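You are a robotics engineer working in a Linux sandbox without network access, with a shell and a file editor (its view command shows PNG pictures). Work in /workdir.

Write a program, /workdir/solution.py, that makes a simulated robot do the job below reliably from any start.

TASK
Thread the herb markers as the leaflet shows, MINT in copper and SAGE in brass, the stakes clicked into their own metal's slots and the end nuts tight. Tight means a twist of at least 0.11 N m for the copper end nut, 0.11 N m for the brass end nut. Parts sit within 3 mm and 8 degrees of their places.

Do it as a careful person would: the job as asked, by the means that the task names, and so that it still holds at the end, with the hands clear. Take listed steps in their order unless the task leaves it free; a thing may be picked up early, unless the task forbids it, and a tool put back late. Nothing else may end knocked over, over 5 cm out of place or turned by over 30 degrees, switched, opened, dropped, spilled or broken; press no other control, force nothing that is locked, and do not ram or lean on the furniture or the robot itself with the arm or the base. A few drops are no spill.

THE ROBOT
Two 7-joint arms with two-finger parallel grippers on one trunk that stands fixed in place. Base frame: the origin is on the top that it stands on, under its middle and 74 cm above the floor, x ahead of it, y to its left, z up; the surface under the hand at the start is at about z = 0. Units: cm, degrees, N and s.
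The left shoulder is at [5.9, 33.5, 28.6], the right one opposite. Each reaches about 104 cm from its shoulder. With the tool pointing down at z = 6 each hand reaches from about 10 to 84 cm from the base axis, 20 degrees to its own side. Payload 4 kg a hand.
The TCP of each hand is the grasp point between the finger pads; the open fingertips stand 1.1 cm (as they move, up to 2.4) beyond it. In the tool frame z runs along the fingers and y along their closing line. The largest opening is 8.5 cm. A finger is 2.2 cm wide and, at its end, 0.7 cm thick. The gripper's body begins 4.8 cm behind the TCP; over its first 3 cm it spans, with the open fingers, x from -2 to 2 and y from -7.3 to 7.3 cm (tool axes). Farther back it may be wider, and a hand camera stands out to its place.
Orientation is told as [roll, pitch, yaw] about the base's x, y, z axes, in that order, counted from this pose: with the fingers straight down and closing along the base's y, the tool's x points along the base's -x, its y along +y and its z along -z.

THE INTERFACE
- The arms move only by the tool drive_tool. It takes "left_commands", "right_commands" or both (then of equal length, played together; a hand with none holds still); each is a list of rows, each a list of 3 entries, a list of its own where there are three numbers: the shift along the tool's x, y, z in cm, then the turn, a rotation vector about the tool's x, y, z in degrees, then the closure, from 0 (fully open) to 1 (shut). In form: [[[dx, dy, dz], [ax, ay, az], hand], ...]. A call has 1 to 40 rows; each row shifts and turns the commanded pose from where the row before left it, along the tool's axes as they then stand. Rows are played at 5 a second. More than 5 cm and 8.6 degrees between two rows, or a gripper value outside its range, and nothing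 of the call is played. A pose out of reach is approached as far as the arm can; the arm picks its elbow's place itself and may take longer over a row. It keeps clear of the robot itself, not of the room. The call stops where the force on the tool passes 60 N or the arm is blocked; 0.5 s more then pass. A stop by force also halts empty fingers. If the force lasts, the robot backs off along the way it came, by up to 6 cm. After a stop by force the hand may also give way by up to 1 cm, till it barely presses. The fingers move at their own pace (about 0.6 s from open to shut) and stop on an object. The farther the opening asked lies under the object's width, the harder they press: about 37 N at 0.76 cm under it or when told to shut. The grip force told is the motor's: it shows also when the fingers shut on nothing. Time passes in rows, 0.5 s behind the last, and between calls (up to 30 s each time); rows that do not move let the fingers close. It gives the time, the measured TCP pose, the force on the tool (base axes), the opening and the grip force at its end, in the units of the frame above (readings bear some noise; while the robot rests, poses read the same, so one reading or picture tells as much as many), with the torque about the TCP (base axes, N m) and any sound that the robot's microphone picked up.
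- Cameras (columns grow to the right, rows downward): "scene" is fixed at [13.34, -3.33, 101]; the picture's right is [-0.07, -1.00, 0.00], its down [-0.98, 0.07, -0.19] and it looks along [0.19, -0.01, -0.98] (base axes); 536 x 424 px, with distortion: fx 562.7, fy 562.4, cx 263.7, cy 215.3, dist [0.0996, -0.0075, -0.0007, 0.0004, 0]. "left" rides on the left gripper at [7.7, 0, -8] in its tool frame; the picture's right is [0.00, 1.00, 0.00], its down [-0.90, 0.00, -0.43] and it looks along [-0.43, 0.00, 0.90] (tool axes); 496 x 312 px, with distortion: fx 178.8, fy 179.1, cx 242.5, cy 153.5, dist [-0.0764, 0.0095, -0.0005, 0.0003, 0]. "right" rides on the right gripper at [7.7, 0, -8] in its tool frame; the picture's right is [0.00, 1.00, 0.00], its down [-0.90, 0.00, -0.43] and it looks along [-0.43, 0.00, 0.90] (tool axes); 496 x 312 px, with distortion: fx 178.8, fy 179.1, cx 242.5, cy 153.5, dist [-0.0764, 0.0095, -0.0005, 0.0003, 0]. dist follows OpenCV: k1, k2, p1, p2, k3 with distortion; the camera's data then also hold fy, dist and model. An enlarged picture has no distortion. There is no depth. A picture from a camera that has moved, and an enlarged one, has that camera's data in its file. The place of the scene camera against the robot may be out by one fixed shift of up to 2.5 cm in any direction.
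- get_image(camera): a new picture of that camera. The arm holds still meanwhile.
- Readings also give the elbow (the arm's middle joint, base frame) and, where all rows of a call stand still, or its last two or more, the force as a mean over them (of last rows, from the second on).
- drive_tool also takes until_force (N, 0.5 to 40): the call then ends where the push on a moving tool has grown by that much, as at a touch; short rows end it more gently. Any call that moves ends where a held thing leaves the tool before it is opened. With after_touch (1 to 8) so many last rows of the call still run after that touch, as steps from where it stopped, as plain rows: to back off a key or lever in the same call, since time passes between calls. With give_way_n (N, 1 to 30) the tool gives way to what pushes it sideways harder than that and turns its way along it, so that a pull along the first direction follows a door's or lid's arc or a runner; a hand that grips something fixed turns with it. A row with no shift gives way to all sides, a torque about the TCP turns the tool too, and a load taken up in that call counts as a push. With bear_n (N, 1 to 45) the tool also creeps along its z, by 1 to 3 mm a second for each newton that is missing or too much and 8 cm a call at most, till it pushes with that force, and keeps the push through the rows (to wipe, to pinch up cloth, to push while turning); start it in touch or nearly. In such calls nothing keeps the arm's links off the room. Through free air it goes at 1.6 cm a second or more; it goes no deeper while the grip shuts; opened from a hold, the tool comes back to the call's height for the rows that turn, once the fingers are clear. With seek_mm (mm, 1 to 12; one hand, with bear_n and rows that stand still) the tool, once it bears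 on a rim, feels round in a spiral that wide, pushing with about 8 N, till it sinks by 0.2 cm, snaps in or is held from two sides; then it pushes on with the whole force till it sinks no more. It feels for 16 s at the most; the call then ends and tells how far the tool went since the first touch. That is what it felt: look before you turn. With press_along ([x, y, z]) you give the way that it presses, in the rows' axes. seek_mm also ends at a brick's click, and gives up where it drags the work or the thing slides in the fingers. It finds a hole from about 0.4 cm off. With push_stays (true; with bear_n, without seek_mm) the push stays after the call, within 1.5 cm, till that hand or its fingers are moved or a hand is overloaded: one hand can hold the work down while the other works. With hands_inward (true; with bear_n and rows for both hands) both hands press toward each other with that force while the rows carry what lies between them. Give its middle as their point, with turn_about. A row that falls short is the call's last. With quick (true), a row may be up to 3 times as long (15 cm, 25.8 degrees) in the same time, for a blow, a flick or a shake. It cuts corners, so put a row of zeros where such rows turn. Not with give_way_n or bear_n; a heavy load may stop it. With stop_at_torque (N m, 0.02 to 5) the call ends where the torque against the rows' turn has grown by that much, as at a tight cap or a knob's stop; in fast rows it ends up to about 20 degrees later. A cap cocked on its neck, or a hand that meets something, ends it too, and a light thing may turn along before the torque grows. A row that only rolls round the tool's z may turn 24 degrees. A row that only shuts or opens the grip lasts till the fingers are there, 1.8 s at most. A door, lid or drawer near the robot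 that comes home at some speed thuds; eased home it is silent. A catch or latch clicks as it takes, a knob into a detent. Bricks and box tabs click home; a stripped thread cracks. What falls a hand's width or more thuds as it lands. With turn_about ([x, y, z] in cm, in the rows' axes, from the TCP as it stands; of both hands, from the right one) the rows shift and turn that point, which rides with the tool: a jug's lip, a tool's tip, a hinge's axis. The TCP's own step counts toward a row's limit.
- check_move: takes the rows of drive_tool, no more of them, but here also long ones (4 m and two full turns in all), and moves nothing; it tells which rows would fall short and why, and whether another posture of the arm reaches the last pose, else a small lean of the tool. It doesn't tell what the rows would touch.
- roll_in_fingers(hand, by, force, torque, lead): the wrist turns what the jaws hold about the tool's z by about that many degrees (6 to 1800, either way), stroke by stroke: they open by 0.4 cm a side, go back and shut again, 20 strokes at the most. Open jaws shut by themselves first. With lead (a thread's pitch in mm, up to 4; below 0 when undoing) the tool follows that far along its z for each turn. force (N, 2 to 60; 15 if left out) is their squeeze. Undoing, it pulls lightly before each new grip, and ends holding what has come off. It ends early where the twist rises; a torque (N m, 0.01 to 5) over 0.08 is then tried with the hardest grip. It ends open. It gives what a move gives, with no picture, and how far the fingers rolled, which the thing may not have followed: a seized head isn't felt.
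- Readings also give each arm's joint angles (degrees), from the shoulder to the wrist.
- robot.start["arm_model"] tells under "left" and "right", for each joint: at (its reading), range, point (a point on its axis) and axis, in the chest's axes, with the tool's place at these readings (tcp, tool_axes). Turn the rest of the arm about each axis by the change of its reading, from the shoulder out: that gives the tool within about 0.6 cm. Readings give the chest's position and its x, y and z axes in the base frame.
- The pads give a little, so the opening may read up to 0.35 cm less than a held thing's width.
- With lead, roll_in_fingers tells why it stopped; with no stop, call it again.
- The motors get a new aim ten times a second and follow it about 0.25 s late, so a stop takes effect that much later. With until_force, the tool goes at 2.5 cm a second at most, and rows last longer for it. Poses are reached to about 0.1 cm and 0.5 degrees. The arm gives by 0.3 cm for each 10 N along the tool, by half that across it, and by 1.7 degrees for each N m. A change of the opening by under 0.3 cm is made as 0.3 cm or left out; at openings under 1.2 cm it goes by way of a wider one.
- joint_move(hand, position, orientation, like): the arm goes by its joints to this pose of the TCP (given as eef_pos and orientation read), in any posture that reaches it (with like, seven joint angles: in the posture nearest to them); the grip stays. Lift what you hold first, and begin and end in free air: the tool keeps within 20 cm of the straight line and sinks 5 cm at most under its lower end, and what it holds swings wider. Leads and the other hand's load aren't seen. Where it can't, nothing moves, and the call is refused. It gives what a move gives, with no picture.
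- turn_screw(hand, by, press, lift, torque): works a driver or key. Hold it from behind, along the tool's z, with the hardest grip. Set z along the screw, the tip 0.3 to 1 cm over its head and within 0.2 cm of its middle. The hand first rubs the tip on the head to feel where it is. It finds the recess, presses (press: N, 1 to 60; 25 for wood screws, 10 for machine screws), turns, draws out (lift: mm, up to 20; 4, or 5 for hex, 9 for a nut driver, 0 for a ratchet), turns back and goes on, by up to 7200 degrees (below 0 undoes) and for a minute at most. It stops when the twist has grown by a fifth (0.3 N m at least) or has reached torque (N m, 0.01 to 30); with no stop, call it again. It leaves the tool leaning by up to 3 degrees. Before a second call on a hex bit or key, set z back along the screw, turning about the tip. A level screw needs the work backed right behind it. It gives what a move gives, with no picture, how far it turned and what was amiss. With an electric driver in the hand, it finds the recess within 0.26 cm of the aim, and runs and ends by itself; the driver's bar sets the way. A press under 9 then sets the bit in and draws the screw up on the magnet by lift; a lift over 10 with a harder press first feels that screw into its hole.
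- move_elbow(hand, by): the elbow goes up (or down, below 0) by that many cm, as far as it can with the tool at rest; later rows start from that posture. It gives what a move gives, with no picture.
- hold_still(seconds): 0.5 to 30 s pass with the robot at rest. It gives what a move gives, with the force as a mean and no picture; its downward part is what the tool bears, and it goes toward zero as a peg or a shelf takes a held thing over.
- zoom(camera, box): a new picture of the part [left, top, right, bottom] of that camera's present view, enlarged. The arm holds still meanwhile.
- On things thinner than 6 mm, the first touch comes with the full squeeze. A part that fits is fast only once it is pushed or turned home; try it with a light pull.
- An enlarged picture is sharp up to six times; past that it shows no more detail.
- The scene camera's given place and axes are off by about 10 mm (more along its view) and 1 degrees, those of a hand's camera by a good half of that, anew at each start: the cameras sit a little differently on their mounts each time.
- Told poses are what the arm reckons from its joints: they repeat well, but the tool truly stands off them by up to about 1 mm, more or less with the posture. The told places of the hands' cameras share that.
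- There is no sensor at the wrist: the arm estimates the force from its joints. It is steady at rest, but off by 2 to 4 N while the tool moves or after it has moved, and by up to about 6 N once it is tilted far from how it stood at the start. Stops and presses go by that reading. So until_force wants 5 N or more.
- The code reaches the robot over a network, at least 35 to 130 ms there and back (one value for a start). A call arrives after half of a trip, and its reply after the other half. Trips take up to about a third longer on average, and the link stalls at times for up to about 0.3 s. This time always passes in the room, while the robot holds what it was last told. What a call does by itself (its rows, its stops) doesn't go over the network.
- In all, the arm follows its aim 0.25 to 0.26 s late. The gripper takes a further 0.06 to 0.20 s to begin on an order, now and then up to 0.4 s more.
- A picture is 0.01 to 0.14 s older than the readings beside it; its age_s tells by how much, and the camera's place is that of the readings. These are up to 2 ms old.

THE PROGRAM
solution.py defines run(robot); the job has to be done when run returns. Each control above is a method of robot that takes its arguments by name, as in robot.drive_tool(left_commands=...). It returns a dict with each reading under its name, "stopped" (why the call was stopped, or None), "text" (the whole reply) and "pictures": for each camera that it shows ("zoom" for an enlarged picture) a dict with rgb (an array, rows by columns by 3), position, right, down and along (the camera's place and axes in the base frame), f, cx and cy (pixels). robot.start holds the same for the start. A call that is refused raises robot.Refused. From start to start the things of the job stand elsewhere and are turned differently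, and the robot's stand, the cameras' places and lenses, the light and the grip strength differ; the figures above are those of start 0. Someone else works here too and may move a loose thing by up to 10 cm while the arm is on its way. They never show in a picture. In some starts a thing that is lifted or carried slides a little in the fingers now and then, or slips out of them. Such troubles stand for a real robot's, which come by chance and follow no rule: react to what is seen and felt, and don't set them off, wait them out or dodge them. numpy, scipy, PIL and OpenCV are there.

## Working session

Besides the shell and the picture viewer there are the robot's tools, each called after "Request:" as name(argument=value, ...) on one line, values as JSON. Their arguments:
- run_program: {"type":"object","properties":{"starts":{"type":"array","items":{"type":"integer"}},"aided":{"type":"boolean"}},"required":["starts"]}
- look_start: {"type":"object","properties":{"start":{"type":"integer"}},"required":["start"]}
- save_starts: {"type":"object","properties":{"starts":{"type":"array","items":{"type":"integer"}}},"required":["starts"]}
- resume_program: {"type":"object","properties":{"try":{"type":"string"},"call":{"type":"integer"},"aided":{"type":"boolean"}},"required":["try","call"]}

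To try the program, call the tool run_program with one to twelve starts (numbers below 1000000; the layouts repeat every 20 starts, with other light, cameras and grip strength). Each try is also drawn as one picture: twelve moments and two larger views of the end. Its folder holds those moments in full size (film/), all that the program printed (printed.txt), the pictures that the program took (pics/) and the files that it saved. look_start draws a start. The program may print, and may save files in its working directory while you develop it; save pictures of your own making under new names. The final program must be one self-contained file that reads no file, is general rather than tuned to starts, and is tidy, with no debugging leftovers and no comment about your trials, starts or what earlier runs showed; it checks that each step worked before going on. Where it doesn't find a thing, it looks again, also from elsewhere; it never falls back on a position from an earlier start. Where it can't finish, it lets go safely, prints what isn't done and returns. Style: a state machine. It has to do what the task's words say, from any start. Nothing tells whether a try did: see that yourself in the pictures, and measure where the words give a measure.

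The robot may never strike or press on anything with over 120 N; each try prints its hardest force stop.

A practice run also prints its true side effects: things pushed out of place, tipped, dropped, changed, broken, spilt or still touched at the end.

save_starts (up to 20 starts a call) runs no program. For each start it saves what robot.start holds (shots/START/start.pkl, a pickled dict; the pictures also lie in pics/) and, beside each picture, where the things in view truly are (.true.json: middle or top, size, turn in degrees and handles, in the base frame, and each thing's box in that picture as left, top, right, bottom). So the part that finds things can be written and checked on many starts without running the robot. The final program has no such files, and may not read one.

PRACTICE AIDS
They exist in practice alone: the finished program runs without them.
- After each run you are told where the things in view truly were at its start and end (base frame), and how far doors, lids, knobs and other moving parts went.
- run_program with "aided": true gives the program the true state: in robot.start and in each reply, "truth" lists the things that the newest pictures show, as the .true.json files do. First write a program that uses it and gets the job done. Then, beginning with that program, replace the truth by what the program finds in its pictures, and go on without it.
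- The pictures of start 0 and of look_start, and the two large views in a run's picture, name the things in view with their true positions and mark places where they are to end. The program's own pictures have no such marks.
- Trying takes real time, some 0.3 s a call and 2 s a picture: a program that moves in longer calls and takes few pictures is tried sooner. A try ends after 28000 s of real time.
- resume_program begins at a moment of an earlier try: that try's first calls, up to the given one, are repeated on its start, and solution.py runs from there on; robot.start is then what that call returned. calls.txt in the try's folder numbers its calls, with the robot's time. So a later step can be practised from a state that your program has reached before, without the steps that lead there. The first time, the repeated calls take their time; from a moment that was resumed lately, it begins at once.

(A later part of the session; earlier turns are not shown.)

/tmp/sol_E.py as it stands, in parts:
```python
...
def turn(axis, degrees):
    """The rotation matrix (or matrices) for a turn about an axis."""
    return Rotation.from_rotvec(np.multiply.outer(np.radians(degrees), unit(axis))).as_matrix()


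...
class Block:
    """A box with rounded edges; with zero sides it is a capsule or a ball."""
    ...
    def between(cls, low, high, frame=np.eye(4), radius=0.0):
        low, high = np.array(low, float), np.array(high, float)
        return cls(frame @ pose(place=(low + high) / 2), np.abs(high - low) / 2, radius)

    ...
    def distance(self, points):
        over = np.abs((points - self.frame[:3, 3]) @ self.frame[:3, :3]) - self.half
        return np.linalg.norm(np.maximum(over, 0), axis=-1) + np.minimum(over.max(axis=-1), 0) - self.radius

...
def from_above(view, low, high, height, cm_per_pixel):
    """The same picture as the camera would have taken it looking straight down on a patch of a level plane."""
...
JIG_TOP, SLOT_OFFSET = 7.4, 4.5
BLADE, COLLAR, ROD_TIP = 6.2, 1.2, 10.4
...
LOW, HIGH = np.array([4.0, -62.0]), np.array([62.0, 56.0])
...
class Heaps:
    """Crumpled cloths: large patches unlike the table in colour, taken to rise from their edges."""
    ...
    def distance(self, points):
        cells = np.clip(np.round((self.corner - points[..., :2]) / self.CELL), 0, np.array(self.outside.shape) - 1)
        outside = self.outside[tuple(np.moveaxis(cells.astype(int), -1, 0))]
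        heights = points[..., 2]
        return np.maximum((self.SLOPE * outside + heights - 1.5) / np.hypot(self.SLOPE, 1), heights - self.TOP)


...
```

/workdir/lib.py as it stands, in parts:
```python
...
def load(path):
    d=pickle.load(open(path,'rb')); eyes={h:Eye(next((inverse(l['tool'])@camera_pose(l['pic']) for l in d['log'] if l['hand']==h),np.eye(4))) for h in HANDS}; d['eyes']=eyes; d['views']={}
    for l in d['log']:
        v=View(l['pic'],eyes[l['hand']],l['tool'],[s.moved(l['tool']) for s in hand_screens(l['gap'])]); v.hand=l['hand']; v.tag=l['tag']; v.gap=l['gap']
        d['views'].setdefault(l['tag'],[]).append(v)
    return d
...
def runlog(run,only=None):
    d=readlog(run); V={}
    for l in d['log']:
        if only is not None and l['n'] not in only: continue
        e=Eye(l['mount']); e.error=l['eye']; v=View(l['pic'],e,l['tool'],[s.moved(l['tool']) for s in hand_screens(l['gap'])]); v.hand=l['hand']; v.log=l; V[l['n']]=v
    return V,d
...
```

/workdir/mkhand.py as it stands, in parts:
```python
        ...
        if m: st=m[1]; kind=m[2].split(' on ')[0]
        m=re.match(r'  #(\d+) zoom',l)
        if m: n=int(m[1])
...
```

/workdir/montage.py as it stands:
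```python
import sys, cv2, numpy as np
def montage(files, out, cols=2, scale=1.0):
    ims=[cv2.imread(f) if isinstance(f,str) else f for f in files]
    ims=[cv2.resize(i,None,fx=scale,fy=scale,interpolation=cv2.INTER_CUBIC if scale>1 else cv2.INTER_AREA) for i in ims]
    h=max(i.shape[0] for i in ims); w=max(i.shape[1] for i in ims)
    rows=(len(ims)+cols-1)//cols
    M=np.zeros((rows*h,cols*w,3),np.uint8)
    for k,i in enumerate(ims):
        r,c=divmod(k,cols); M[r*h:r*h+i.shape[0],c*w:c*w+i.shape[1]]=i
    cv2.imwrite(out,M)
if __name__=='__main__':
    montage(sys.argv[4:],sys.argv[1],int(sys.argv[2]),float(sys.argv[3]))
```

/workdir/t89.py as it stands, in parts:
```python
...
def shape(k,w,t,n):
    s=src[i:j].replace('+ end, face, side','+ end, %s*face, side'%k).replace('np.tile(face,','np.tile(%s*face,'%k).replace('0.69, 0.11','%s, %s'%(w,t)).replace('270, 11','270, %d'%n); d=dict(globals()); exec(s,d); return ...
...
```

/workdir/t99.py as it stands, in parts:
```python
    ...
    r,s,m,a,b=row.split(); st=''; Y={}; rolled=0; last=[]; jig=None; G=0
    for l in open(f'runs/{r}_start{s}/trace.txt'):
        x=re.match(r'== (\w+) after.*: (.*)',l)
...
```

View /workdir/v/m.png

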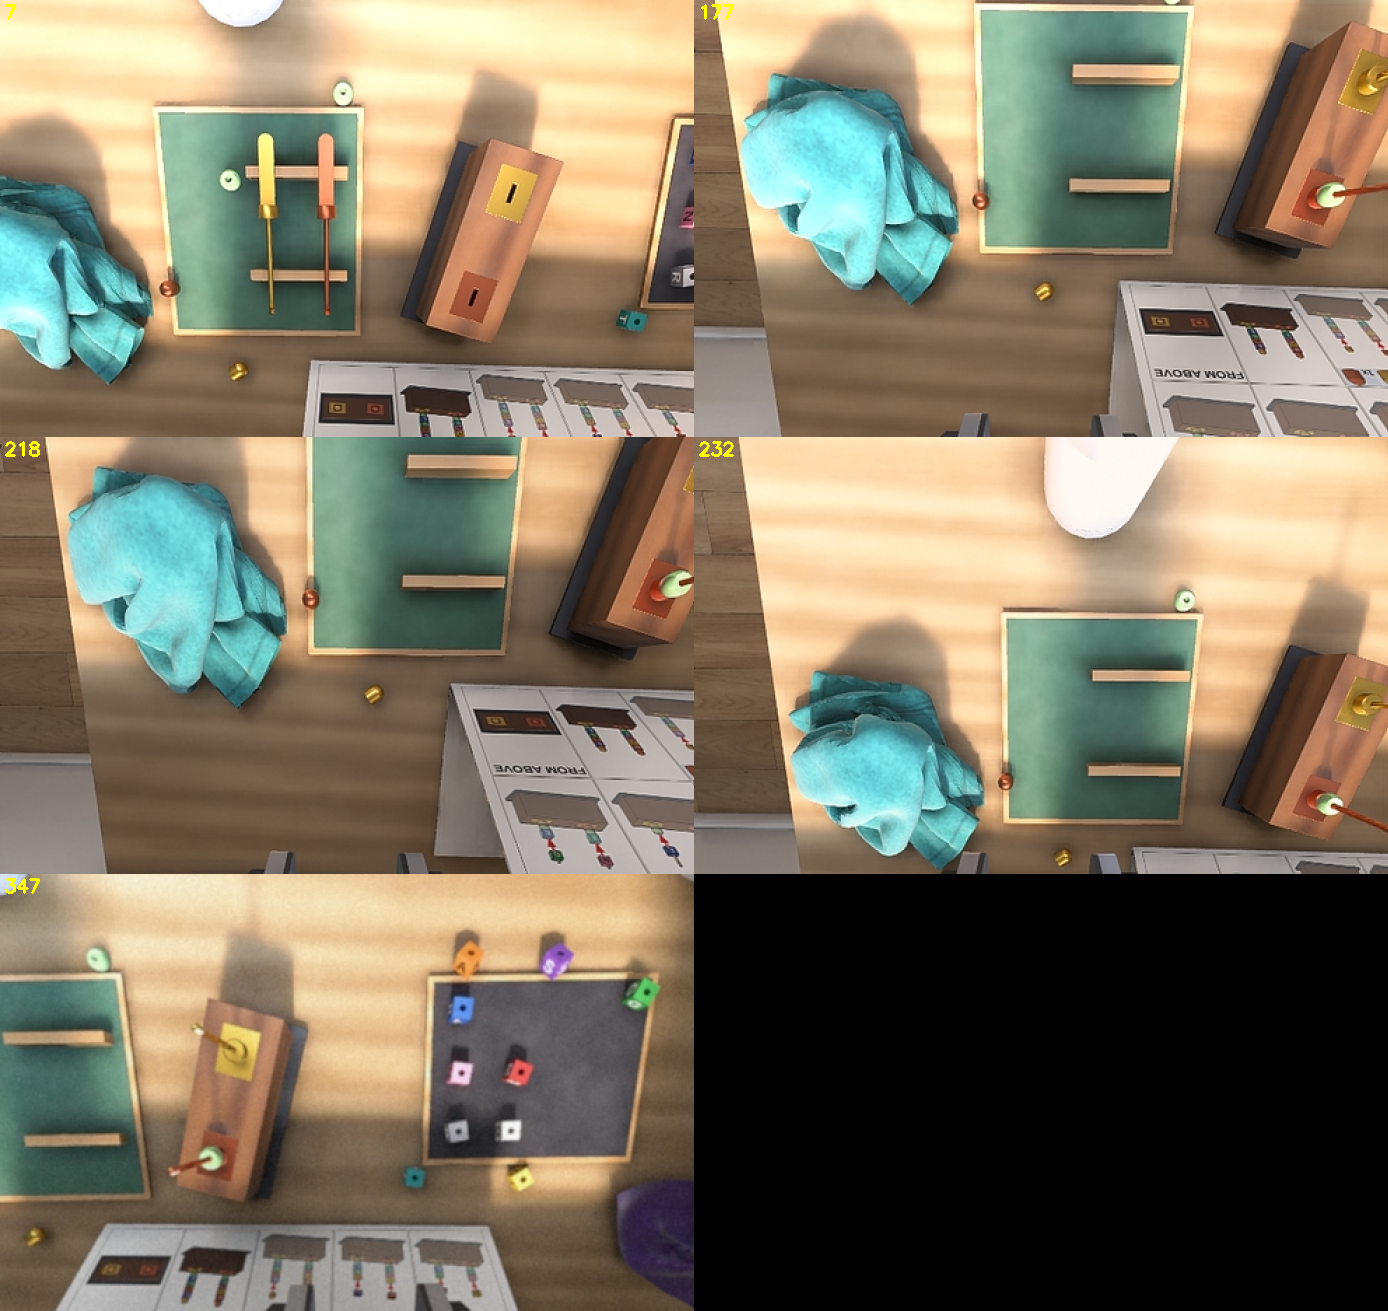

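```bash
cd /workdir && cat lib.py | head -60; cat off.py | head -40; sed -n 1,58p dev/i_survey.py; cat dev/x_log.py | head -120
```

```text
# offline helpers (dev only)
import glob, pickle, os
for f in sorted(glob.glob('/workdir/dev/[a-w]_*.py')): exec(compile(open(f).read(),f,'exec'))
from montage import montage
np.set_printoptions(precision=2,suppress=True,linewidth=170)
def bgr(a): return np.ascontiguousarray(np.clip(a,0,255).astype(np.uint8)[...,::-1])
def ortho(v,x0,x1,y0,y1,z=0,res=.25):
    xs=np.arange(x1,x0,-res); ys=np.arange(y1,y0,-res); P=grid(xs,ys,[z]).reshape(len(xs),len(ys),3)
    im=bgr(v.colours(P,v.rgb)); at=v.project(P); loc=carry(inverse(v.frame),P)
    im[~((at>=0)&(at<v.size)).all(-1)|(loc[...,2]<.35*np.linalg.norm(loc,axis=-1))]=0
    for x in range(int(np.ceil(x0/10))*10,int(x1),10): cv2.line(im,(0,int((x1-x)/res)),(8,int((x1-x)/res)),(0,0,255)); cv2.putText(im,str(x),(8,int((x1-x)/res)+3),0,.35,(0,0,255))
    for y in range(int(np.ceil(y0/10))*10,int(y1),10): cv2.line(im,(int((y1-y)/res),im.shape[0]-1),(int((y1-y)/res),im.shape[0]-30),(0,0,255)); cv2.putText(im,str(y),(int((y1-y)/res)+1,im.shape[0]-3),0,.35,(0,0,255))
    return im
def load(path):
    d=pickle.load(open(path,'rb')); eyes={h:Eye(next((inverse(l['tool'])@camera_pose(l['pic']) for l in d['log'] if l['hand']==h),np.eye(4))) for h in HANDS}; d['eyes']=eyes; d['views']={}
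    for l in d['log']:
        v=View(l['pic'],eyes[l['hand']],l['tool'],[s.moved(l['tool']) for s in hand_screens(l['gap'])]); v.hand=l['hand']; v.tag=l['tag']; v.gap=l['gap']
        d['views'].setdefault(l['tag'],[]).append(v)
    return d
def overlay(v,shape,frame,col=(0,255,0),im=None,k=1):
    if im is None: im=cv2.resize(bgr(v.rgb),None,fx=k,fy=k,interpolation=cv2.INTER_CUBIC)
    _,at,n=shape.drawn(frame,v)
    for p in at: cv2.circle(im,tuple(np.round(((p+.5)*k-.5)*16).astype(int)),14,col,-1,cv2.LINE_AA,4)
    return im
def crop(v,im,P,half,k=1,out=200):
    c=(v.project(np.array(P))+.5)*k-.5; h=half*v.scale(P)*k; s=out/(2*h)
    return cv2.warpAffine(im,np.array([[s,0,out/2-c[0]*s],[0,s,out/2-c[1]*s]]),(out,out),flags=cv2.INTER_AREA)
def dims(make,p0,items,iters=3,reach=.06,names=None):
    """items: (frame, views, freedom, eye). alternates pose fits with a joint linear step on the dimensions."""
    p=np.array(p0,float)
    for it in range(iters):
        S=make(p); H=np.eye(len(p))*10; g=np.zeros(len(p)); q=[]
        for item in items:
            fr,views,free,eye=item
            fr,a=fit(S,fr,views,free,(reach,reach*.7),eye=eye); item[0]=fr; q.append(a); Js=[];rs=[];ws=[]
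            for v in views:
                px=max(reach*v.scale(fr[:3,3]),2); pts,n,t,c,off=edges_near(S,fr,v,px)
                if len(pts)<5: continue
                f=lambda P,F=fr:(v.project(carry(F,P))*n).sum(1); base=f(pts); cols=[]; e=carry(inverse(fr),v.place); P0=S.outline(e)[0]
                idx=[np.argmin(np.linalg.norm(P0-x,axis=1)) for x in pts]
                for k in range(len(p)):
                    P1=make(p+1e-5*np.eye(len(p))[k]).outline(e)[0]
                    cols.append((f(P1[idx])-base)/1e-5 if len(P1)==len(P0) else base*0)
                cols+=[(f(pts,fr@nudge(1e-5*e6))-base)/1e-5 for e6 in np.eye(6)]
                if eye:
                    e0=eye.error
                    for e6 in np.eye(6): eye.error=e0@nudge(1e-5*e6); cols.append((f(pts)-base)/1e-5)
                    eye.error=e0
                Js.append(np.column_stack(cols)); rs.append(off); ws.append(c/(1+(off/(px/2))**2)**2)
            J=np.vstack(Js); r=np.concatenate(rs); w=np.concatenate(ws); A=(J.T*w)@J; b=(J.T*w)@r; n_=len(p)
            sp=np.array(list(free)+([.8,.8,.8,1,1,1] if eye else []))*np.resize([1,1,1]+[np.pi/180]*3,J.shape[1]-n_)
            Bi=np.linalg.inv(A[n_:,n_:]+np.diag(sp**-2.)); H+=A[:n_,:n_]-A[:n_,n_:]@Bi@A[n_:,:n_]; g+=b[:n_]-A[:n_,n_:]@Bi@b[n_:]
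        p=p+np.linalg.solve(H,g); print(np.array2string(p,precision=3),'agree',np.round(np.mean(q),2),np.round(np.min(q),2))
    return p
def loadall(ss=(0,1,3,4,5,6,7,8,9)):
    E=pickle.load(open('/workdir/data/eyes.pkl','rb')); D={}
    for s in ss:
        D[s]=load(f'/workdir/data/{s}.pkl')
        for h in HANDS: D[s]['eyes'][h].error=E[s][h]
    return D
# offline restore of a logged moment on the kinematic mock
from mock import *
import sys
src=open('/workdir/dev/x_log.py').read(); exec(src[src.index('def restore'):src.index('def wrap_state')])
def offline(run,n,only=()):
    V,d=runlog(run,only); m=pickle.loads(d['marks'][n]); R=Mock(0); R.start['arm_model']=d['fixed']['model']
    R.st.update(m.get('readings',{})); R.start.update(m.get('readings',{})); j=Job(R); restore(j,m,d['fixed']); R.arms=j.rig.arms
    return j,V,m


# ---------------------------------------------------------------- surveying the table

LOW, HIGH = np.array([4.0, -62.0]), np.array([62.0, 56.0])
BOARD_TOP, RIM = 0.8, 0.55
BOARD_HALVES = {"left": (9.0, 11.0), "right": (11.0, 10.0)}


def find_level(shape, views, low, high, height, yaws):
    """The level pose of a flat outline that fits best in any of the views, and how well it fits."""
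    found = []
    for view in views:
        guess = search_plane(shape, [view], low, high, height, turn(Z, yaws), 0.17)[0]
        frame, share = fit(shape, guess, [view], (1, 1, 1.2, 0.01, 0.01, 3), (0.3, 0.2, 0.2))
        found.append((pose(frame[:3, :3], (*frame[:2, 3], height)),
                      share * view.shows(carry(frame, shape.edges[:, :3])).mean()))
    return max(found, key=lambda pair: pair[1])


def find_board(side, views):
    half_x, half_y = BOARD_HALVES[side]
    shape = Shape([rectangle(half_x - inset, half_y - inset, step=0.8) for inset in (0, RIM)])
    low, high = ((5, -5), (60, 55)) if side == "left" else ((5, -55), (60, 5))
    return find_level(shape, views, low, high, BOARD_TOP, np.arange(-12, 12.1, 1))


def find_leaflet(views):
    """The leaflet's frame: the middle of its foot, with z up its sloping face. It is whiter than what borders it."""
    foot, up = np.linspace(-20.3, 20.3, 16), np.linspace(1, 9, 6)
    inside = np.vstack([grid([0], foot, [0.5]), grid([0], (-20.6, 20.6), up)])
    outside = np.vstack([grid([-0.35], foot, [-0.6]), grid([0], (-21.7, 21.7), up)])
    places = grid(np.arange(25, 66, 0.5), np.arange(-25, 25.1, 0.75), [0.0])
    best = (-np.inf, None)
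    whiteness = [np.dstack([light.min(axis=2), 1.5 * (light[..., 2] - light[..., 0])])
                 for light in (np.log(view.smooth + 8) for view in views)]
    for yaw in np.arange(-8, 8.1, 2):
        rotation = turn(Z, yaw) @ turn(Y, 30)
        inner, outer = (places[:, None] + points @ rotation.T for points in (inside, outside))
        scores = sum((np.clip((view.colours(inner, white) - view.colours(outer, white)).min(axis=-1), -0.1, 0.25)
                      * view.shows(inner)).mean(axis=1) for view, white in zip(views, whiteness)) / len(views)
        best = max(best, (scores.max(), pose(rotation, places[scores.argmax()])), key=lambda pair: pair[0])
    return best[::-1]


def chroma(rgb):
    return (rgb + 4) / (rgb + 4).sum(axis=-1, keepdims=True)


class Heaps:
    """Crumpled cloths: large patches unlike the table in colour, taken to rise from their edges."""

    CELL, SLOPE, TOP = 0.5, 1.2, 11.0

    def __init__(self, views, known):
        votes = 0
        self.corner = HIGH + 12
        for view in views:


# ======== dev harness
import pickle, time, traceback, zlib, base64
np.set_printoptions(precision=2,suppress=True,linewidth=200)
class D:
    n=0; log=[]; truth={}; state=''; job=None; out=None; marks={}; fixed={}; last=[]
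def say(*a):
    print(*a,file=D.out); D.out.flush()
def delta(F,F2): d=inverse(F)@F2; return np.r_[d[:3,3],np.degrees(Rotation.from_matrix(d[:3,:3]).as_rotvec())]
def near_truth(p):
    ts=[t for t in D.last if 'centre' in t and 'board' not in t['name'] and 'stake' not in t['name']]
    if not ts: return ''
    t=min(ts,key=lambda t:np.linalg.norm(np.array(t['centre'])-p)); return f"[truth {t['name']} err {p-np.array(t['centre'])} yaw {t.get('yaw')}]"
def flush():
    for l in D.log: pickle.dump(l,D.stream)
    D.log.clear(); D.stream.flush()
_call=Rig.call
def call(self,name,**k):
    D.n+=1; c0=time.process_time()
    try: r=_call(self,name,**k)
    except Setback as e: say(f'  #{D.n} {name} REFUSED {e} {k}'); D.n-=1; raise
    h=k.get('hand') or k.get('camera') or ('left' if 'left_commands' in k else 'right')
    if name in('zoom','get_image'):
        D.last=r.get('truth') or []
        pic=dict(r['pictures']['zoom' if name=='zoom' else h]); pic['rgb']=np.asarray(pic['rgb'],np.uint8)
        flush(); D.log.append(dict(tag=f'{D.n}_{D.state}',n=D.n,hand=h,pic=pic,tool=self.tool(h),gap=self.gap(h),joints=self.joints(h),eye=self.eyes[h].error,mount=self.eyes[h].mount,truth=r.get('truth')))
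        say(f'  #{D.n} {name} {h}')
    else:
        extra=[l for l in r['text'].split('\n') if l and not l.startswith(('left_','right_','chest','time_s','left joints','right joints','truth'))]
        o={a:(np.round(b,2).tolist() if not isinstance(b,str) else b) for a,b in k.items() if a not in('left_commands','right_commands','hand','position','orientation','like')}
        T=self.tool(h); say(f"  #{D.n} t={r['time_s']:.0f} {name} {h} {o or ''} -> {T[:3,3]} z{T[:3,2]} yaw {heading(-T[:3,0]):.0f} gap {self.gap(h)} F{self.force(h)}",' | '.join(extra)[:300])
    return r
Rig.call=call
def snapshot(j,state):
    r,b=j.rig,j.bench
    if b.jig is None or j.uncalibrated: return
    D.fixed.update(model=r.state['arm_model'],cloth=b.cloths[0].outside.astype(np.float16),leaflet=b.leaflet[0].frame,mounts={h:r.eyes[h].mount for h in HANDS})
    sp=[dict(place=s.place,tint=s.tint,faintness=s.faintness,kind=s.kind and s.kind.name,frame=s.frame,looks=list(s.looks),grasps=list(s.grasps)) for s in b.spots+([j.spot] if j.spot else [])]
    if D.n not in D.marks or state not in('RECOVER','WITHDRAW'): D.marks[D.n]=pickle.dumps(dict(state=state,readings={k:v for k,v in r.state.items() if k not in('pictures','text','truth','arm_model')},eyes={h:r.eyes[h].error for h in HANDS},met=r.met,aims=r.aims,closures=r.closures,loads=r.loads,jig=b.jig,boards=b.boards,stakes=b.stakes,
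        stacks={m:[k.name for k in ks] for m,ks in b.stacks.items()},spots=sp,spot=(b.spots.index(j.spot) if j.spot in b.spots else -1) if j.spot else None,steps=len(j.steps),
        hold=j.hold and vars(j.hold),job={k:v for k,v in vars(j).items() if isinstance(v,(int,float,str,np.ndarray,dict,type(None))) and k not in('hold','spot')},failed=j.failed.name))
def restore(j,m,fixed):
    r,b=j.rig,j.bench; K={k.name:k for k in KINDS}
    for h in HANDS: r.eyes[h].error=m['eyes'][h]; r.eyes[h].mount=fixed['mounts'][h]
    r.met=m.get('met',r.met); r.aims,r.closures,r.loads,b.jig,b.boards,b.stakes=[m[k] for k in('aims','closures','loads','jig','boards','stakes')]
    b.stacks={a:[K[n] for n in ks] for a,ks in m['stacks'].items()}
    b.leaflet=[Block(fixed['leaflet'],(10,21,15.3),.5)]; b.back_wall=[Block.between((carry(fixed['leaflet'],(-10,0,-15.3))[0]+18,-150,0),(150,150,150))]; H=Heaps.__new__(Heaps); H.corner=HIGH+12; H.outside=fixed['cloth'].astype(float); b.cloths=[H]
    sp=[]
    for d in m['spots']:
        s=Spot(d['place'],d['tint']); s.kind=K.get(d['kind']); s.faintness=d.get('faintness',0); s.frame,s.looks,s.grasps=d['frame'],d['looks'],d['grasps']; sp.append(s)
    b.spots=sp[:-1] if m['spot'] is not None else sp; j.spot=None if m['spot'] is None else sp[m['spot']]
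    j.steps=j.steps[len(j.steps)-m['steps']:]; j.uncalibrated=[]; vars(j).update(m['job']); j.failed=State[m['failed']]
    if m['hold']: j.hold=Hold.__new__(Hold); vars(j.hold).update(m['hold'])
    b.publish()
def wrap_state(name):
    f=getattr(Job,name)
    def g(self):
        D.state=name; D.job=self; snapshot(self,name.upper()); c=time.process_time()
        say(f"== {name.upper()} after #{D.n} t={self.rig.state['time_s']:.0f} :",self.describe(self.step) if self.steps else '')
        try: return f(self)
        except Setback as e: say('  SETBACK',e); raise
        finally:
            if time.process_time()-c>3: say(f'  cpu {time.process_time()-c:.1f}')
    setattr(Job,name,g)
for s_ in State:
    if s_ is not State.END: wrap_state(s_.name.lower())
def spy(name,tell,owner=None):
    f=getattr(owner,name) if owner else globals()[name]
    def g(*a,**k):
        r=f(*a,**k)
        try: say('   ',name+':',tell(r,*a,**k))
        except Exception as e: say('   ',name,'spy failed',repr(e))
        return r
    setattr(owner,name,g) if owner else globals().__setitem__(name,g)
_fit=fit
def fit(*a,**k):
    r=_fit(*a,**k); D.share=r[1]; return r
_best_fit=best_fit
def best_fit(*a,**k):
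    r=_best_fit(*a,**k); D.share=r[1]; return r
def drawn(shape,F):
    if D.log and F is not None: D.log[-1].setdefault('drawn',[]).append((next(n for n in('JIG','STAKE','GLASS','NUT','CUBE') if globals()[n] is shape),F))
    return ''
def tf(F): return f'{F[:3,3]} z{F[:3,2]} head {heading(F[:3,0]):.1f}'
spy('settle_eye',lambda r,views,jig:'None' if r is None else f'{tf(r)} eye {delta(np.eye(4),views[0].eye.error)}')
spy('recognise',lambda r,v,p,t,fl:f'{p} floors {fl} -> '+('None '+near_truth(p) if r is None else f'{r[0].name} {tf(r[1])} level {r[2]} {near_truth(r[1][:3,3])}'+drawn(r[0].shape,r[1])))
spy('follow',lambda r,k,F,v,*a:f'share {D.share:.2f} '+('None' if r is None else f'moved {r[:3,3]-F[:3,3]} {wrap(heading(r[:3,0])-heading(F[:3,0])):.1f} {near_truth(r[:3,3])}'+drawn(k.shape,r)))
spy('in_fingers',lambda r,k,F,v,*a:'None' if r is None else f'agree {agreement(k.shape,r,v):.2f} held {(inverse(v.tool)@r)[:3,3]} z{(inverse(v.tool)@r)[:3,2]} change {v.tool[:3,:3].T@(r-F)[:3,3]} {turn_between(r,F):.1f} {near_truth(r[:3,3])}'+drawn(k.shape,r))
for n_ in('offered_stake','hanging_stake'): spy(n_,lambda r,F,v,*a:f'share {D.share:.2f} '+('None' if r is None else f'change {delta(F,r)} foot moved {carry(r,-BLADE*Z)-carry(F,-BLADE*Z)}'+drawn(STAKE,r)))
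spy('locate_stake',lambda r,m,g,v:'None' if r is None else f'{tf(r)} moved {r[:3,3]-g[:3,3]}'+drawn(STAKE,r))
spy('on_axis',lambda r,k,F,v,*a:f'share {D.share:.2f} '+('None' if r is None else f'letter {k and k.letter and round(letter_match(k.letter,r,v),2)} off {delta(F,r)} {near_truth(r[:3,3])}'+drawn(k.shape if k else STAKE,r)))
spy('plan_grasp',lambda r,rig,h,s:f'{h} '+('None' if r is None else f'cost {r.cost:.1f} tool z{r.tool[:3,2]} y{r.tool[:3,1]} opening {r.opening:.1f} held {r.held[:3,3]} z{r.held[:3,2]}'))
spy('track_jig',lambda r,b,v:f'moved {r} share {D.share:.2f} {tf(b.jig)}'+drawn(JIG,b.jig),Bench)
spy('take_in',lambda r,b,v,m,h:f'stakes { {k:f[:3,3] for k,f in b.stakes.items()} } spots '+' '.join(f"({s.place[0]:.0f},{s.place[1]:.0f} {(s.kind or min(KINDS,key=lambda k:k.unlike(s.tint))).name[:2]}{'!' if s.kind else ''})" for s in b.spots),Bench)
spy('find_fixtures',lambda r,b,*a:f'jig {tf(b.jig)} boards {[tf(f) for f in b.boards.values()]} leaflet {b.leaflet[0].frame[:3,3]}',Bench)
_go=Rig.go; _feel=Job.feel_to
def foot(j,tag):
    if D.state in('insert','thread') and j.hold:
        F=inverse(j.bench.seat(j.step.metal))@j.held_pose(); k=j.step.kind
        say('    foot',tag,carry(F,(-k.half*np.sign(F[2,2]) if k else -BLADE)*Z),'off aim',(j.rig.tool(j.hand)-j.rig.aims[j.hand])[:3,3],round(turn_between(j.rig.tool(j.hand),j.rig.aims[j.hand]),2))
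def go(self,*a,**k): _go(self,*a,**k); foot(D.job,'go')
def feel(self,*a,**k): r=_feel(self,*a,**k); foot(self,'feel'); return r
Rig.go=go; Job.feel_to=feel
RESUME=None
def run(robot):
    D.out=open('trace.txt','w'); D.stream=open('stream.pkl','wb')
    try:
        if RESUME:
            n,m,fixed=pickle.loads(zlib.decompress(base64.b64decode(RESUME))); m=pickle.loads(m); D.n=n+2
            pics={h:robot.get_image(camera=h) for h in HANDS}
            robot.start={'arm_model':fixed['model'],**robot.start,**pics['right'],'pictures':{h:pics[h]['pictures'][h] for h in HANDS}}
            job=Job(robot); restore(job,m,fixed); job.run(State[m['state']])
        else: Job(robot).run()
    except Exception: traceback.print_exc(file=D.out); raise
    finally:
        flush(); say('peak MB',__import__('resource').getrusage(0).ru_maxrss//1000,'cpu',round(time.process_time())); D.out.close(); pickle.dump(dict(log=D.log,marks=D.marks,fixed=D.fixed,truth={}),open('log.pkl','wb'))
```

```bash
cd /workdir && ls runs/039_start124; grep -n "def runlog" -A14 lib.py mock.py | head -30; ls -d runs/0[23]*/stream.pkl | wc -l; ls shots | head -50 | tr '\n' ' '; nproc; free -g | head -2
```

```text
calls.txt
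film
film.png
log.pkl
pics
printed.txt
solution.py
stream.pkl
trace.txt
lib.py:78:def runlog(run,only=None):
lib.py-79-    d=readlog(run); V={}
lib.py-80-    for l in d['log']:
lib.py-81-        if only is not None and l['n'] not in only: continue
lib.py-82-        e=Eye(l['mount']); e.error=l['eye']; v=View(l['pic'],e,l['tool'],[s.moved(l['tool']) for s in hand_screens(l['gap'])]); v.hand=l['hand']; v.log=l; V[l['n']]=v
lib.py-83-    return V,d
lib.py-84-def tf(F): return f'{F[:3,3]} z{F[:3,2]} head {heading(F[:3,0]):.1f}'
lib.py-85-def delta(F,F2): d=inverse(F)@F2; return np.r_[d[:3,3],np.degrees(Rotation.from_matrix(d[:3,:3]).as_rotvec())]
lib.py-86-def handview(l):
lib.py-87-    pic=dict(l['pic']); pic['rgb']=cv2.imdecode(pic['rgb'],1); e=Eye(l['mount']); e.error=l['eye']
lib.py-88-    return View(pic,e,l['tool'],[s.moved(l['tool']) for s in hand_screens(l['gap'])])
110
0 1 2 3 4 5 6 7 8 9 2
               total        used        free      shared  buff/cache   available
Mem:               3           0           3           0           0           3
```

```bash
cd /workdir && cat > t100.py <<'E'
# collect top-down overview images with the places of the parts as later recognised
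from lib import *
import re
out=[]
for r in sorted(glob.glob('runs/03[1-9]_start*')):
    run=os.path.basename(r)
    if not os.path.exists(r+'/trace.txt') or not os.path.exists(r+'/stream.pkl'): continue
    T=open(r+'/trace.txt').read()
    if '== SURVEY' not in T: continue
    sv=T[:T.index('== CALIBRATE')] if '== CALIBRATE' in T else ''
    ns=[int(n) for n in re.findall(r'#(\d+) zoom',sv)][:3]
    parts=[]; fresh=True; step=None
    for line in T.split('\n'):
        if line.startswith('== NEXT_STEP'): fresh=True
        if line.startswith('== PICK_PART'): fresh=False
        m=re.match(r'\s+recognise: .* -> (.*?) \[(.*?)\]',line)
        if m and fresh and m.group(1)!='None':
            p=np.array(m.group(2).split(),float)
            if all(np.linalg.norm(p-q)>1.5 for _,q in parts): parts.append((m.group(1),p))
    if len(parts)<10: continue
    try: V,d=runlog(run,ns)
    except Exception as e: print(run,e); continue
    last={l['hand']:l['eye'] for l in d['log']}
    m=pickle.loads(d['marks'][min(d['marks'])])
    for n,mid in zip(ns,[(30,23,0),(30,-23,0),(31,0,0)]):
        v=V[n]; v.eye.error=last[v.hand]; del v.log
        v.screens+=[Block.between((-7.9,-3.1,-JIG_TOP),(7.9,3.1,-.15),m['jig']),Block(d['fixed']['leaflet'],(10,21,15.3),.5)]
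        mid=np.array(mid,float); low,high=np.maximum(mid[:2]-32,LOW),np.minimum(mid[:2]+32,HIGH)
        a=from_above(v,low,high,1.6,.15)
        H=Heaps.__new__(Heaps); H.corner=HIGH+12; H.outside=d['fixed']['cloth'].astype(float)
        P=a.plane+0.3*Z
        solid=np.minimum(H.distance(P),Block.between((-9,-4.7,-JIG_TOP),(9,4.7,0),m['jig']).distance(P))<.45
        for F in m['stakes'].values(): solid|=Block.between((0,0,-BLADE),(0,0,ROD_TIP),F,.45).distance(P+.6*Z)<1.5
        for x in (4.5,-5): solid|=Block.between((x-.7,-1.3,0),(x+.7,8.7,1.9),m['boards']['right']).distance(P)<.45
        out.append(dict(run=run,n=n,rgb=np.uint8(np.clip(a.rgb,0,255)),seen=a.seen,solid=solid,corner=a.plane[0,0],dv=a.plane[1,0]-a.plane[0,0],du=a.plane[0,1]-a.plane[0,0],place=v.place,parts=parts))
print(len(out)); pickle.dump(out,open('data/over.pkl','wb'))
E
grep -n "def from_above" -A14 dev/*.py | head -30; time python3 t100.py
```

```text
dev/d_view.py:75:def from_above(view, low, high, height, cm_per_pixel):
dev/d_view.py-76-    """The same picture as the camera would have taken it looking straight down on a patch of a level plane."""
dev/d_view.py-77-    xs, ys = np.arange(high[0], low[0], -cm_per_pixel), np.arange(high[1], low[1], -cm_per_pixel)
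dev/d_view.py-78-    plane = grid(xs, ys, [height]).reshape(len(xs), len(ys), 3)
dev/d_view.py-79-    blur = 0.45 * cm_per_pixel * view.scale(plane.mean(axis=(0, 1)))
dev/d_view.py-80-    source = cv2.GaussianBlur(view.rgb, (0, 0), blur) if blur > 0.5 else view.rgb
dev/d_view.py-81-    x, y, z = view.place
dev/d_view.py-82-    picture = {"rgb": view.colours(plane, source), "f": (z - height) / cm_per_pixel,
dev/d_view.py-83-               "cx": (high[1] - y) / cm_per_pixel, "cy": (high[0] - x) / cm_per_pixel}
dev/d_view.py-84-    out = View(picture, Eye(), pose(np.column_stack([-Y, -X, -Z]), view.place))
dev/d_view.py-85-    out.plane, out.seen = plane, view.shows(plane)
dev/d_view.py-86-    return out
dev/d_view.py-87-
dev/d_view.py-88-
dev/d_view.py-89-def shrunk(view, point, half, cm_per_pixel):
132
real	0m54.112s
user	0m45.904s
sys	0m4.415s
```

```bash
cd /workdir && cat > t101.py <<'E'
from lib import *
import sys
O=pickle.load(open('data/over.pkl','rb')); cell=.15
def contrast(rgb,seen,wc=2.0,wm=.8,wg=0,rank=0,b1=.25,b2=.5,R=2.1):
    light=np.log(cv2.GaussianBlur(np.float32(rgb),(0,0),.1/cell)+10); mean=light.mean(axis=2,keepdims=True)
    F=[wc*(light-mean),wm*mean]
    if wg: F.append(wg*(light[...,1:2]-light[...,:1]))
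    F=np.concatenate(F,axis=2)
    inner,reach=cv2.GaussianBlur(F,(0,0),b1/cell),int(R/cell)
    wide=np.pad(inner,((reach,reach),(reach,reach),(0,0)),mode='edge'); r,c=inner.shape[:2]
    off=np.round(reach*(1+turn(Z,np.arange(0,360,7.5))@X)[:,:2]).astype(int)
    A=np.array([((inner-wide[v:v+r,u:u+c])**2).sum(axis=2) for u,v in off])
    un=A.min(0) if not rank else np.partition(A,rank,axis=0)[rank]
    C=cv2.GaussianBlur(np.sqrt(un),(0,0),b2/cell)
    return C*ndimage.binary_erosion(seen,iterations=int(1/cell))
def evalu(name,**k):
    true=[]; false=[]
    for o in O:
        C=contrast(o['rgb'],o['seen'],**k); pk=np.argwhere((C==ndimage.maximum_filter(C,int(2.4/cell)))&(C>.03))
        P=o['corner']+pk[:,:1]*o['dv']+pk[:,1:]*o['du']; c=C[pk[:,0],pk[:,1]]; used=np.zeros(len(P),bool)
        inside=ndimage.binary_erosion(o['seen'],iterations=int(2.5/cell))
        for nm,p in o['parts']:
            q=p+.3*Z; q=q+(o['place']-q)*(1.6-q[2])/(o['place'][2]-q[2]); d=np.linalg.norm((P-q)[:,:2],axis=1); used|=d<2
            v,u=int(round((q-o['corner'])@o['dv']/cell**2)),int(round((q-o['corner'])@o['du']/cell**2))
            if 0<=v<C.shape[0] and 0<=u<C.shape[1] and inside[v,u]: true.append((nm,c[d<1.3].max() if (d<1.3).any() else 0,o['run'],o['n']))
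        for F in ([] ): pass
        ok=~used&~o['solid'][pk[:,0],pk[:,1]]
        # decoys are unlabelled: drop the strong grey or white ones on the left board
        false+=[(x,o['run']) for x,p in zip(c[ok],P[ok]) if not (x>.25 and p[1]>0)]
    f=np.sort([x for x,_ in false])[::-1]; n=len(O)
    g=np.sort([t[1] for t in true if t[0]=='glass bead']); ot=np.sort([t[1] for t in true if t[0]!='glass bead'])
    print(name,'glass',len(g),g[:8],'others',len(ot),ot[:8])
    for per in (1,2,3,5,8): th=f[per*n]; print(f'   false/view {per}: th {th:.3f} miss glass {(g<=th).sum()} others {(ot<=th).sum()}')
    return true
if __name__=='__main__':
    t=evalu('base'); print(sorted(t,key=lambda x:x[1])[:14])
    evalu('green',wg=2.5)
    evalu('rank3',rank=3)
    evalu('green+rank3',wg=2.5,rank=3)
E
time python3 t101.py
```

```text
base glass 128 [0.   0.11 0.12 0.13 0.14 0.14 0.15 0.15] others 769 [0.   0.   0.22 0.26 0.28 0.29 0.29 0.31]
   false/view 1: th 0.154 miss glass 8 others 2
   false/view 2: th 0.113 miss glass 2 others 2
   false/view 3: th 0.090 miss glass 1 others 2
   false/view 5: th 0.075 miss glass 1 others 2
   false/view 8: th 0.063 miss glass 1 others 2
[('glass bead', 0, '039_start124', 7), ('S bead', 0, '039_start125', 3), ('S bead', 0, '039_start125', 11), ('glass bead', np.float32(0.11340375), '037_start54', 7), ('glass bead', np.float32(0.11809516), '039_start124', 11), ('glass bead', np.float32(0.13207439), '038_start70', 7), ('glass bead', np.float32(0.13785341), '037_start54', 7), ('glass bead', np.float32(0.14377676), '035_start32', 7), ('glass bead', np.float32(0.14610331), '035_start32', 7), ('glass bead', np.float32(0.1472753), '035_start38', 7), ('glass bead', np.float32(0.15914044), '039_start120', 7), ('glass bead', np.float32(0.16333355), '037_start56',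 7), ('glass bead', np.float32(0.16432212), '038_start70', 7), ('glass bead', np.float32(0.16456608), '039_start127', 7)]
green glass 128 [0.   0.13 0.15 0.18 0.18 0.19 0.19 0.19] others 769 [0.   0.   0.31 0.32 0.34 0.37 0.38 0.38]
   false/view 1: th 0.176 miss glass 3 others 2
   false/view 2: th 0.140 miss glass 2 others 2
   false/view 3: th 0.114 miss glass 1 others 2
   false/view 5: th 0.092 miss glass 1 others 2
   false/view 8: th 0.075 miss glass 1 others 2
rank3 glass 128 [0.   0.14 0.19 0.19 0.19 0.21 0.21 0.21] others 769 [0.   0.   0.   0.29 0.31 0.32 0.33 0.34]
   false/view 1: th 0.254 miss glass 28 others 3
   false/view 2: th 0.225 miss glass 13 others 3
   false/view 3: th 0.191 miss glass 3 others 3
   false/view 5: th 0.161 miss glass 2 others 3
   false/view 8: th 0.147 miss glass 2 others 3
green+rank3 glass 128 [0.   0.   0.22 0.23 0.24 0.25 0.26 0.26] others 769 [0.   0.   0.35 0.35 0.38 0.41 0.41 0.42]
   false/view 1: th 0.372 miss glass 39 others 4
   false/view 2: th 0.324 miss glass 22 others 2
   false/view 3: th 0.248 miss glass 5 others 2
   false/view 5: th 0.225 miss glass 3 others 2
   false/view 8: th 0.202 miss glass 2 others 2
real	2m48.659s
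user	2m35.280s
sys	0m9.682s
```

```bash
cd /workdir && cat > t102.py <<'E'
from t101 import *
cases=[('039_start124',7),('037_start54',7),('039_start124',11),('038_start70',7),('035_start32',7),('035_start38',7)]
variants=[dict(),dict(wg=2.5),dict(wg=2.5,R=1.6),dict(wg=2.5,R=1.6,rank=2)]
rows=[]
for run,n in cases:
    o=next(o for o in O if o['run']==run and o['n']==n); Cs=[contrast(o['rgb'],o['seen'],**k) for k in variants]
    for nm,p in o['parts']:
        if nm!='glass bead': continue
        q=p+.3*Z; q=q+(o['place']-q)*(1.6-q[2])/(o['place'][2]-q[2]); v,u=int(round((q-o['corner'])@o['dv']/cell**2)),int(round((q-o['corner'])@o['du']/cell**2))
        if min(v,u)<30 or v>Cs[0].shape[0]-30 or u>Cs[0].shape[1]-30 or Cs[0][v,u]>.17: continue
        cut=lambda a:cv2.resize(a[v-30:v+30,u-30:u+30],(150,150),interpolation=cv2.INTER_NEAREST)
        print(run,n,p,[round(float(C[v-6:v+7,u-6:u+7].max()),3) for C in Cs],o['rgb'][v-4,u],o['rgb'][v+4,u])
        rows.append(np.vstack([cut(bgr(o['rgb']))]+[cut(bgr(np.dstack([C*600]*3))) for C in Cs]))
cv2.imwrite('v/m.png',np.hstack(rows))
E
python3 t102.py
```

```text
039_start124 7 [ 16.15 -23.71   0.54] [0.079, 0.096, 0.095, 0.128] [250 253 224] [252 255 237]
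037_start54 7 [ 38.51 -28.77   1.33] [0.113, 0.135, 0.12, 0.225] [219 255 255] [211 250 242]
037_start54 7 [ 20.35 -12.04   0.8 ] [0.138, 0.187, 0.289, 0.321] [154 194 165] [180 246 194]
039_start124 11 [ 16.15 -23.71   0.54] [0.118, 0.15, 0.192, 0.227] [220 243 210] [228 245 218]
038_start70 7 [ 34.15 -19.36   0.6 ] [0.132, 0.22, 0.161, 0.178] [247 251 246] [240 255 236]
038_start70 7 [ 33.34 -40.94   1.3 ] [0.164, 0.194, 0.187, 0.262] [254 254 252] [250 255 250]
035_start32 7 [ 23.15 -25.85   1.29] [0.146, 0.189, 0.143, 0.221] [178 227 186] [186 221 184]
035_start32 7 [ 37.2  -31.26   0.58] [0.144, 0.18, 0.253, 0.287] [215 238 219] [127 146 116]
035_start38 7 [ 22.68 -27.46   1.47] [0.147, 0.19, 0.159, 0.224] [214 254 218] [201 251 202]
```

View /workdir/v/m.png

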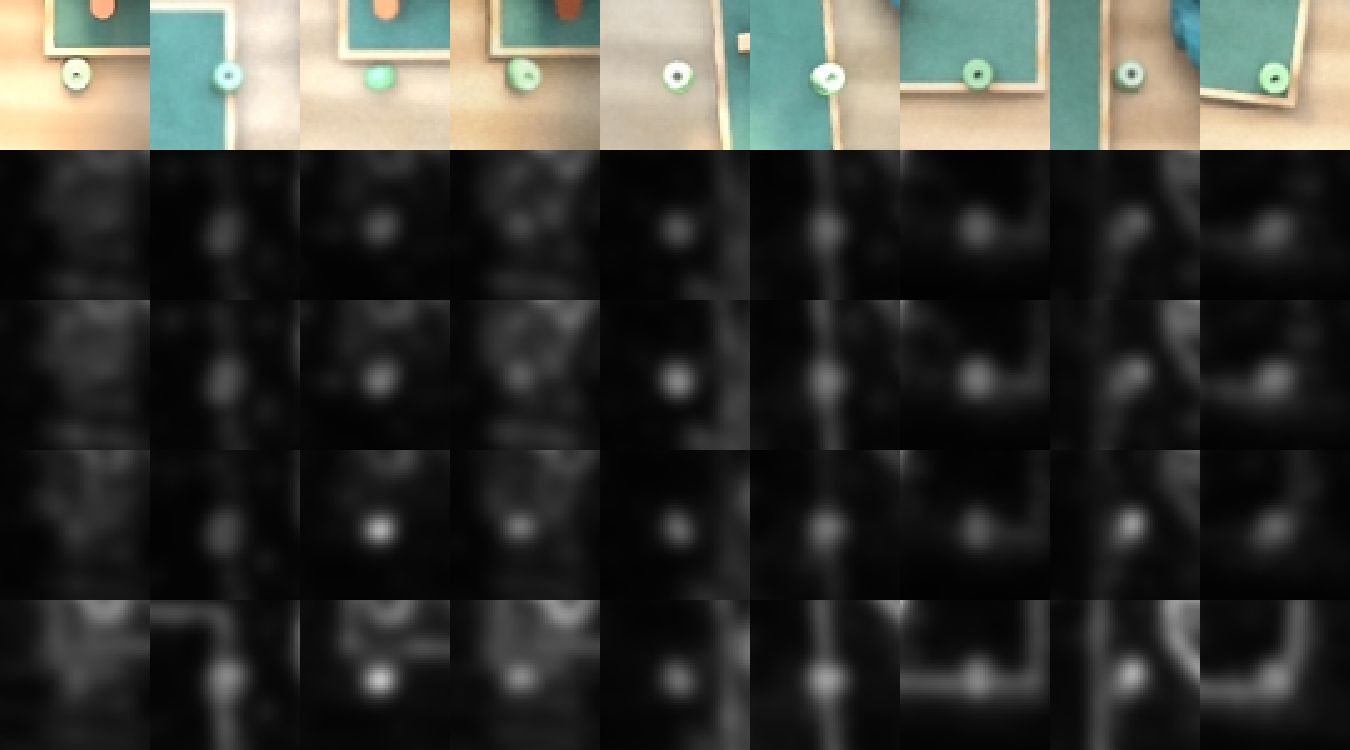

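```bash
cd /workdir && cat > t103.py <<'E'
from t101 import *
def outline(rgb,seen,b=.1,radii=(.7,.85,1.0,1.15,1.3),N=16,b2=.3,wc=2.0,wm=.8):
    light=np.log(cv2.GaussianBlur(np.float32(rgb),(0,0),b/cell)+10); mean=light.mean(axis=2,keepdims=True)
    F=np.concatenate([wc*(light-mean),wm*mean],axis=2); gv,gu=np.gradient(F,axis=(0,1))
    pad=int(1.5/cell); r,c=seen.shape; out=[]
    for u,v,_ in turn(Z,np.arange(0,360,360/N))@X:
        e=np.pad(np.linalg.norm(u*gu+v*gv,axis=2),pad)
        out.append(np.max([e[pad+round(k*v/cell):][:r,pad+round(k*u/cell):][:,:c] for k in radii],axis=0))
    return cv2.GaussianBlur(np.min(out,axis=0),(0,0),b2/cell)*ndimage.binary_erosion(seen,iterations=int(1/cell))
def run_(name,maps):
    true=[]; false=[]
    for o,C in zip(O,maps):
        C=np.float32(C); pk=np.argwhere((C==ndimage.maximum_filter(C,int(2.4/cell)))&(C>.01))
        P=o['corner']+pk[:,:1]*o['dv']+pk[:,1:]*o['du']; c=C[pk[:,0],pk[:,1]]; used=np.zeros(len(P),bool)
        inside=ndimage.binary_erosion(o['seen'],iterations=int(2.5/cell))
        for nm,p in o['parts']:
            q=p+.3*Z; q=q+(o['place']-q)*(1.6-q[2])/(o['place'][2]-q[2]); d=np.linalg.norm((P-q)[:,:2],axis=1); used|=d<2
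            v,u=int(round((q-o['corner'])@o['dv']/cell**2)),int(round((q-o['corner'])@o['du']/cell**2))
            if 0<=v<C.shape[0] and 0<=u<C.shape[1] and inside[v,u] and not (o['run']=='039_start125' and nm=='S bead'): true.append((nm,c[d<1.3].max() if (d<1.3).any() else 0,o['run'],o['n']))
        ok=~used&~o['solid'][pk[:,0],pk[:,1]]
        false+=[(x,o['run']) for x,p,k in zip(c[ok],P[ok],pk[ok]) if not (o['base'][k[0],k[1]]>.22 and p[1]>0)]
    f=np.sort([x for x,_ in false])[::-1]; n=len(O)
    g=np.sort([t[1] for t in true if t[0]=='glass bead']); ot=np.sort([t[1] for t in true if t[0]!='glass bead'])
    print(name,'glass',np.round(g[:8]*100).astype(int),'med %.2f'%np.median(g),'others',np.round(ot[:6]*100).astype(int),' | '.join(f'{per}: {f[int(per*n)]:.3f} {(g<=f[int(per*n)]).sum()},{(ot<=f[int(per*n)]).sum()}' for per in (.5,1,2,3,5)),flush=True)
if __name__=='__main__':
    for o in O: o['base']=np.float16(contrast(o['rgb'],o['seen']))
    B=[o['base'] for o in O]; run_('base',B)
    L=[np.float16(outline(o['rgb'],o['seen'])) for o in O]; run_('outline',L)
    for k in (1,2,4): run_(f'sum{k}',[np.float32(b)+k*np.float32(l) for b,l in zip(B,L)])
    run_('prod',[np.sqrt(np.float32(b)*np.float32(l)) for b,l in zip(B,L)])
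    G=[np.float16(contrast(o['rgb'],o['seen'],wg=2.5)) for o in O]
    for k in (2,4): run_(f'green sum{k}',[np.float32(b)+k*np.float32(l) for b,l in zip(G,L)])
    run_('green prod',[np.sqrt(np.float32(b)*np.float32(l)) for b,l in zip(G,L)])
E
time python3 t103.py
```

```text
base glass [ 0 11 12 13 14 14 15 15] med 0.24 others [22 26 28 29 29 31] 0.5: 0.187 19,0 | 1: 0.146 6,0 | 2: 0.113 2,0 | 3: 0.090 1,0 | 5: 0.076 1,0
outline glass [6 7 7 7 7 7 7 8] med 0.10 others [7 8 8 8 8 9] 0.5: 0.052 0,0 | 1: 0.041 0,0 | 2: 0.033 0,0 | 3: 0.027 0,0 | 5: 0.023 0,0
sum1 glass [13 17 20 22 22 23 23 24] med 0.34 others [26 40 42 43 43 43] 0.5: 0.227 5,0 | 1: 0.178 2,0 | 2: 0.137 1,0 | 3: 0.109 0,0 | 5: 0.091 0,0
sum2 glass [20 23 26 31 32 32 33 33] med 0.44 others [33 50 51 52 56 56] 0.5: 0.271 3,0 | 1: 0.216 1,0 | 2: 0.165 0,0 | 3: 0.134 0,0 | 5: 0.110 0,0
sum4 glass [34 36 39 47 48 50 50 50] med 0.65 others [47 65 67 75 76 76] 0.5: 0.360 2,0 | 1: 0.300 0,0 | 2: 0.225 0,0 | 3: 0.189 0,0 | 5: 0.151 0,0
prod glass [ 7  8  9 11 11 11 11 12] med 0.15 others [12 16 17 18 19 19] 0.5: 0.087 2,0 | 1: 0.073 1,0 | 2: 0.054 0,0 | 3: 0.045 0,0 | 5: 0.036 0,0
green sum2 glass [22 26 35 35 35 35 35 36] med 0.52 others [45 54 55 57 57 59] 0.5: 0.291 2,0 | 1: 0.243 1,0 | 2: 0.195 0,0 | 3: 0.159 0,0 | 5: 0.126 0,0
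green sum4 glass [36 39 48 51 52 52 52 53] med 0.74 others [59 71 72 75 79 81] 0.5: 0.386 1,0 | 1: 0.319 0,0 | 2: 0.254 0,0 | 3: 0.207 0,0 | 5: 0.165 0,0
green prod glass [ 7  9 12 12 12 12 12 12] med 0.18 others [15 18 18 19 19 20] 0.5: 0.094 2,0 | 1: 0.078 1,0 | 2: 0.062 0,0 | 3: 0.050 0,0 | 5: 0.040 0,0
real	1m51.712s
user	1m44.311s
sys	0m5.522s
```

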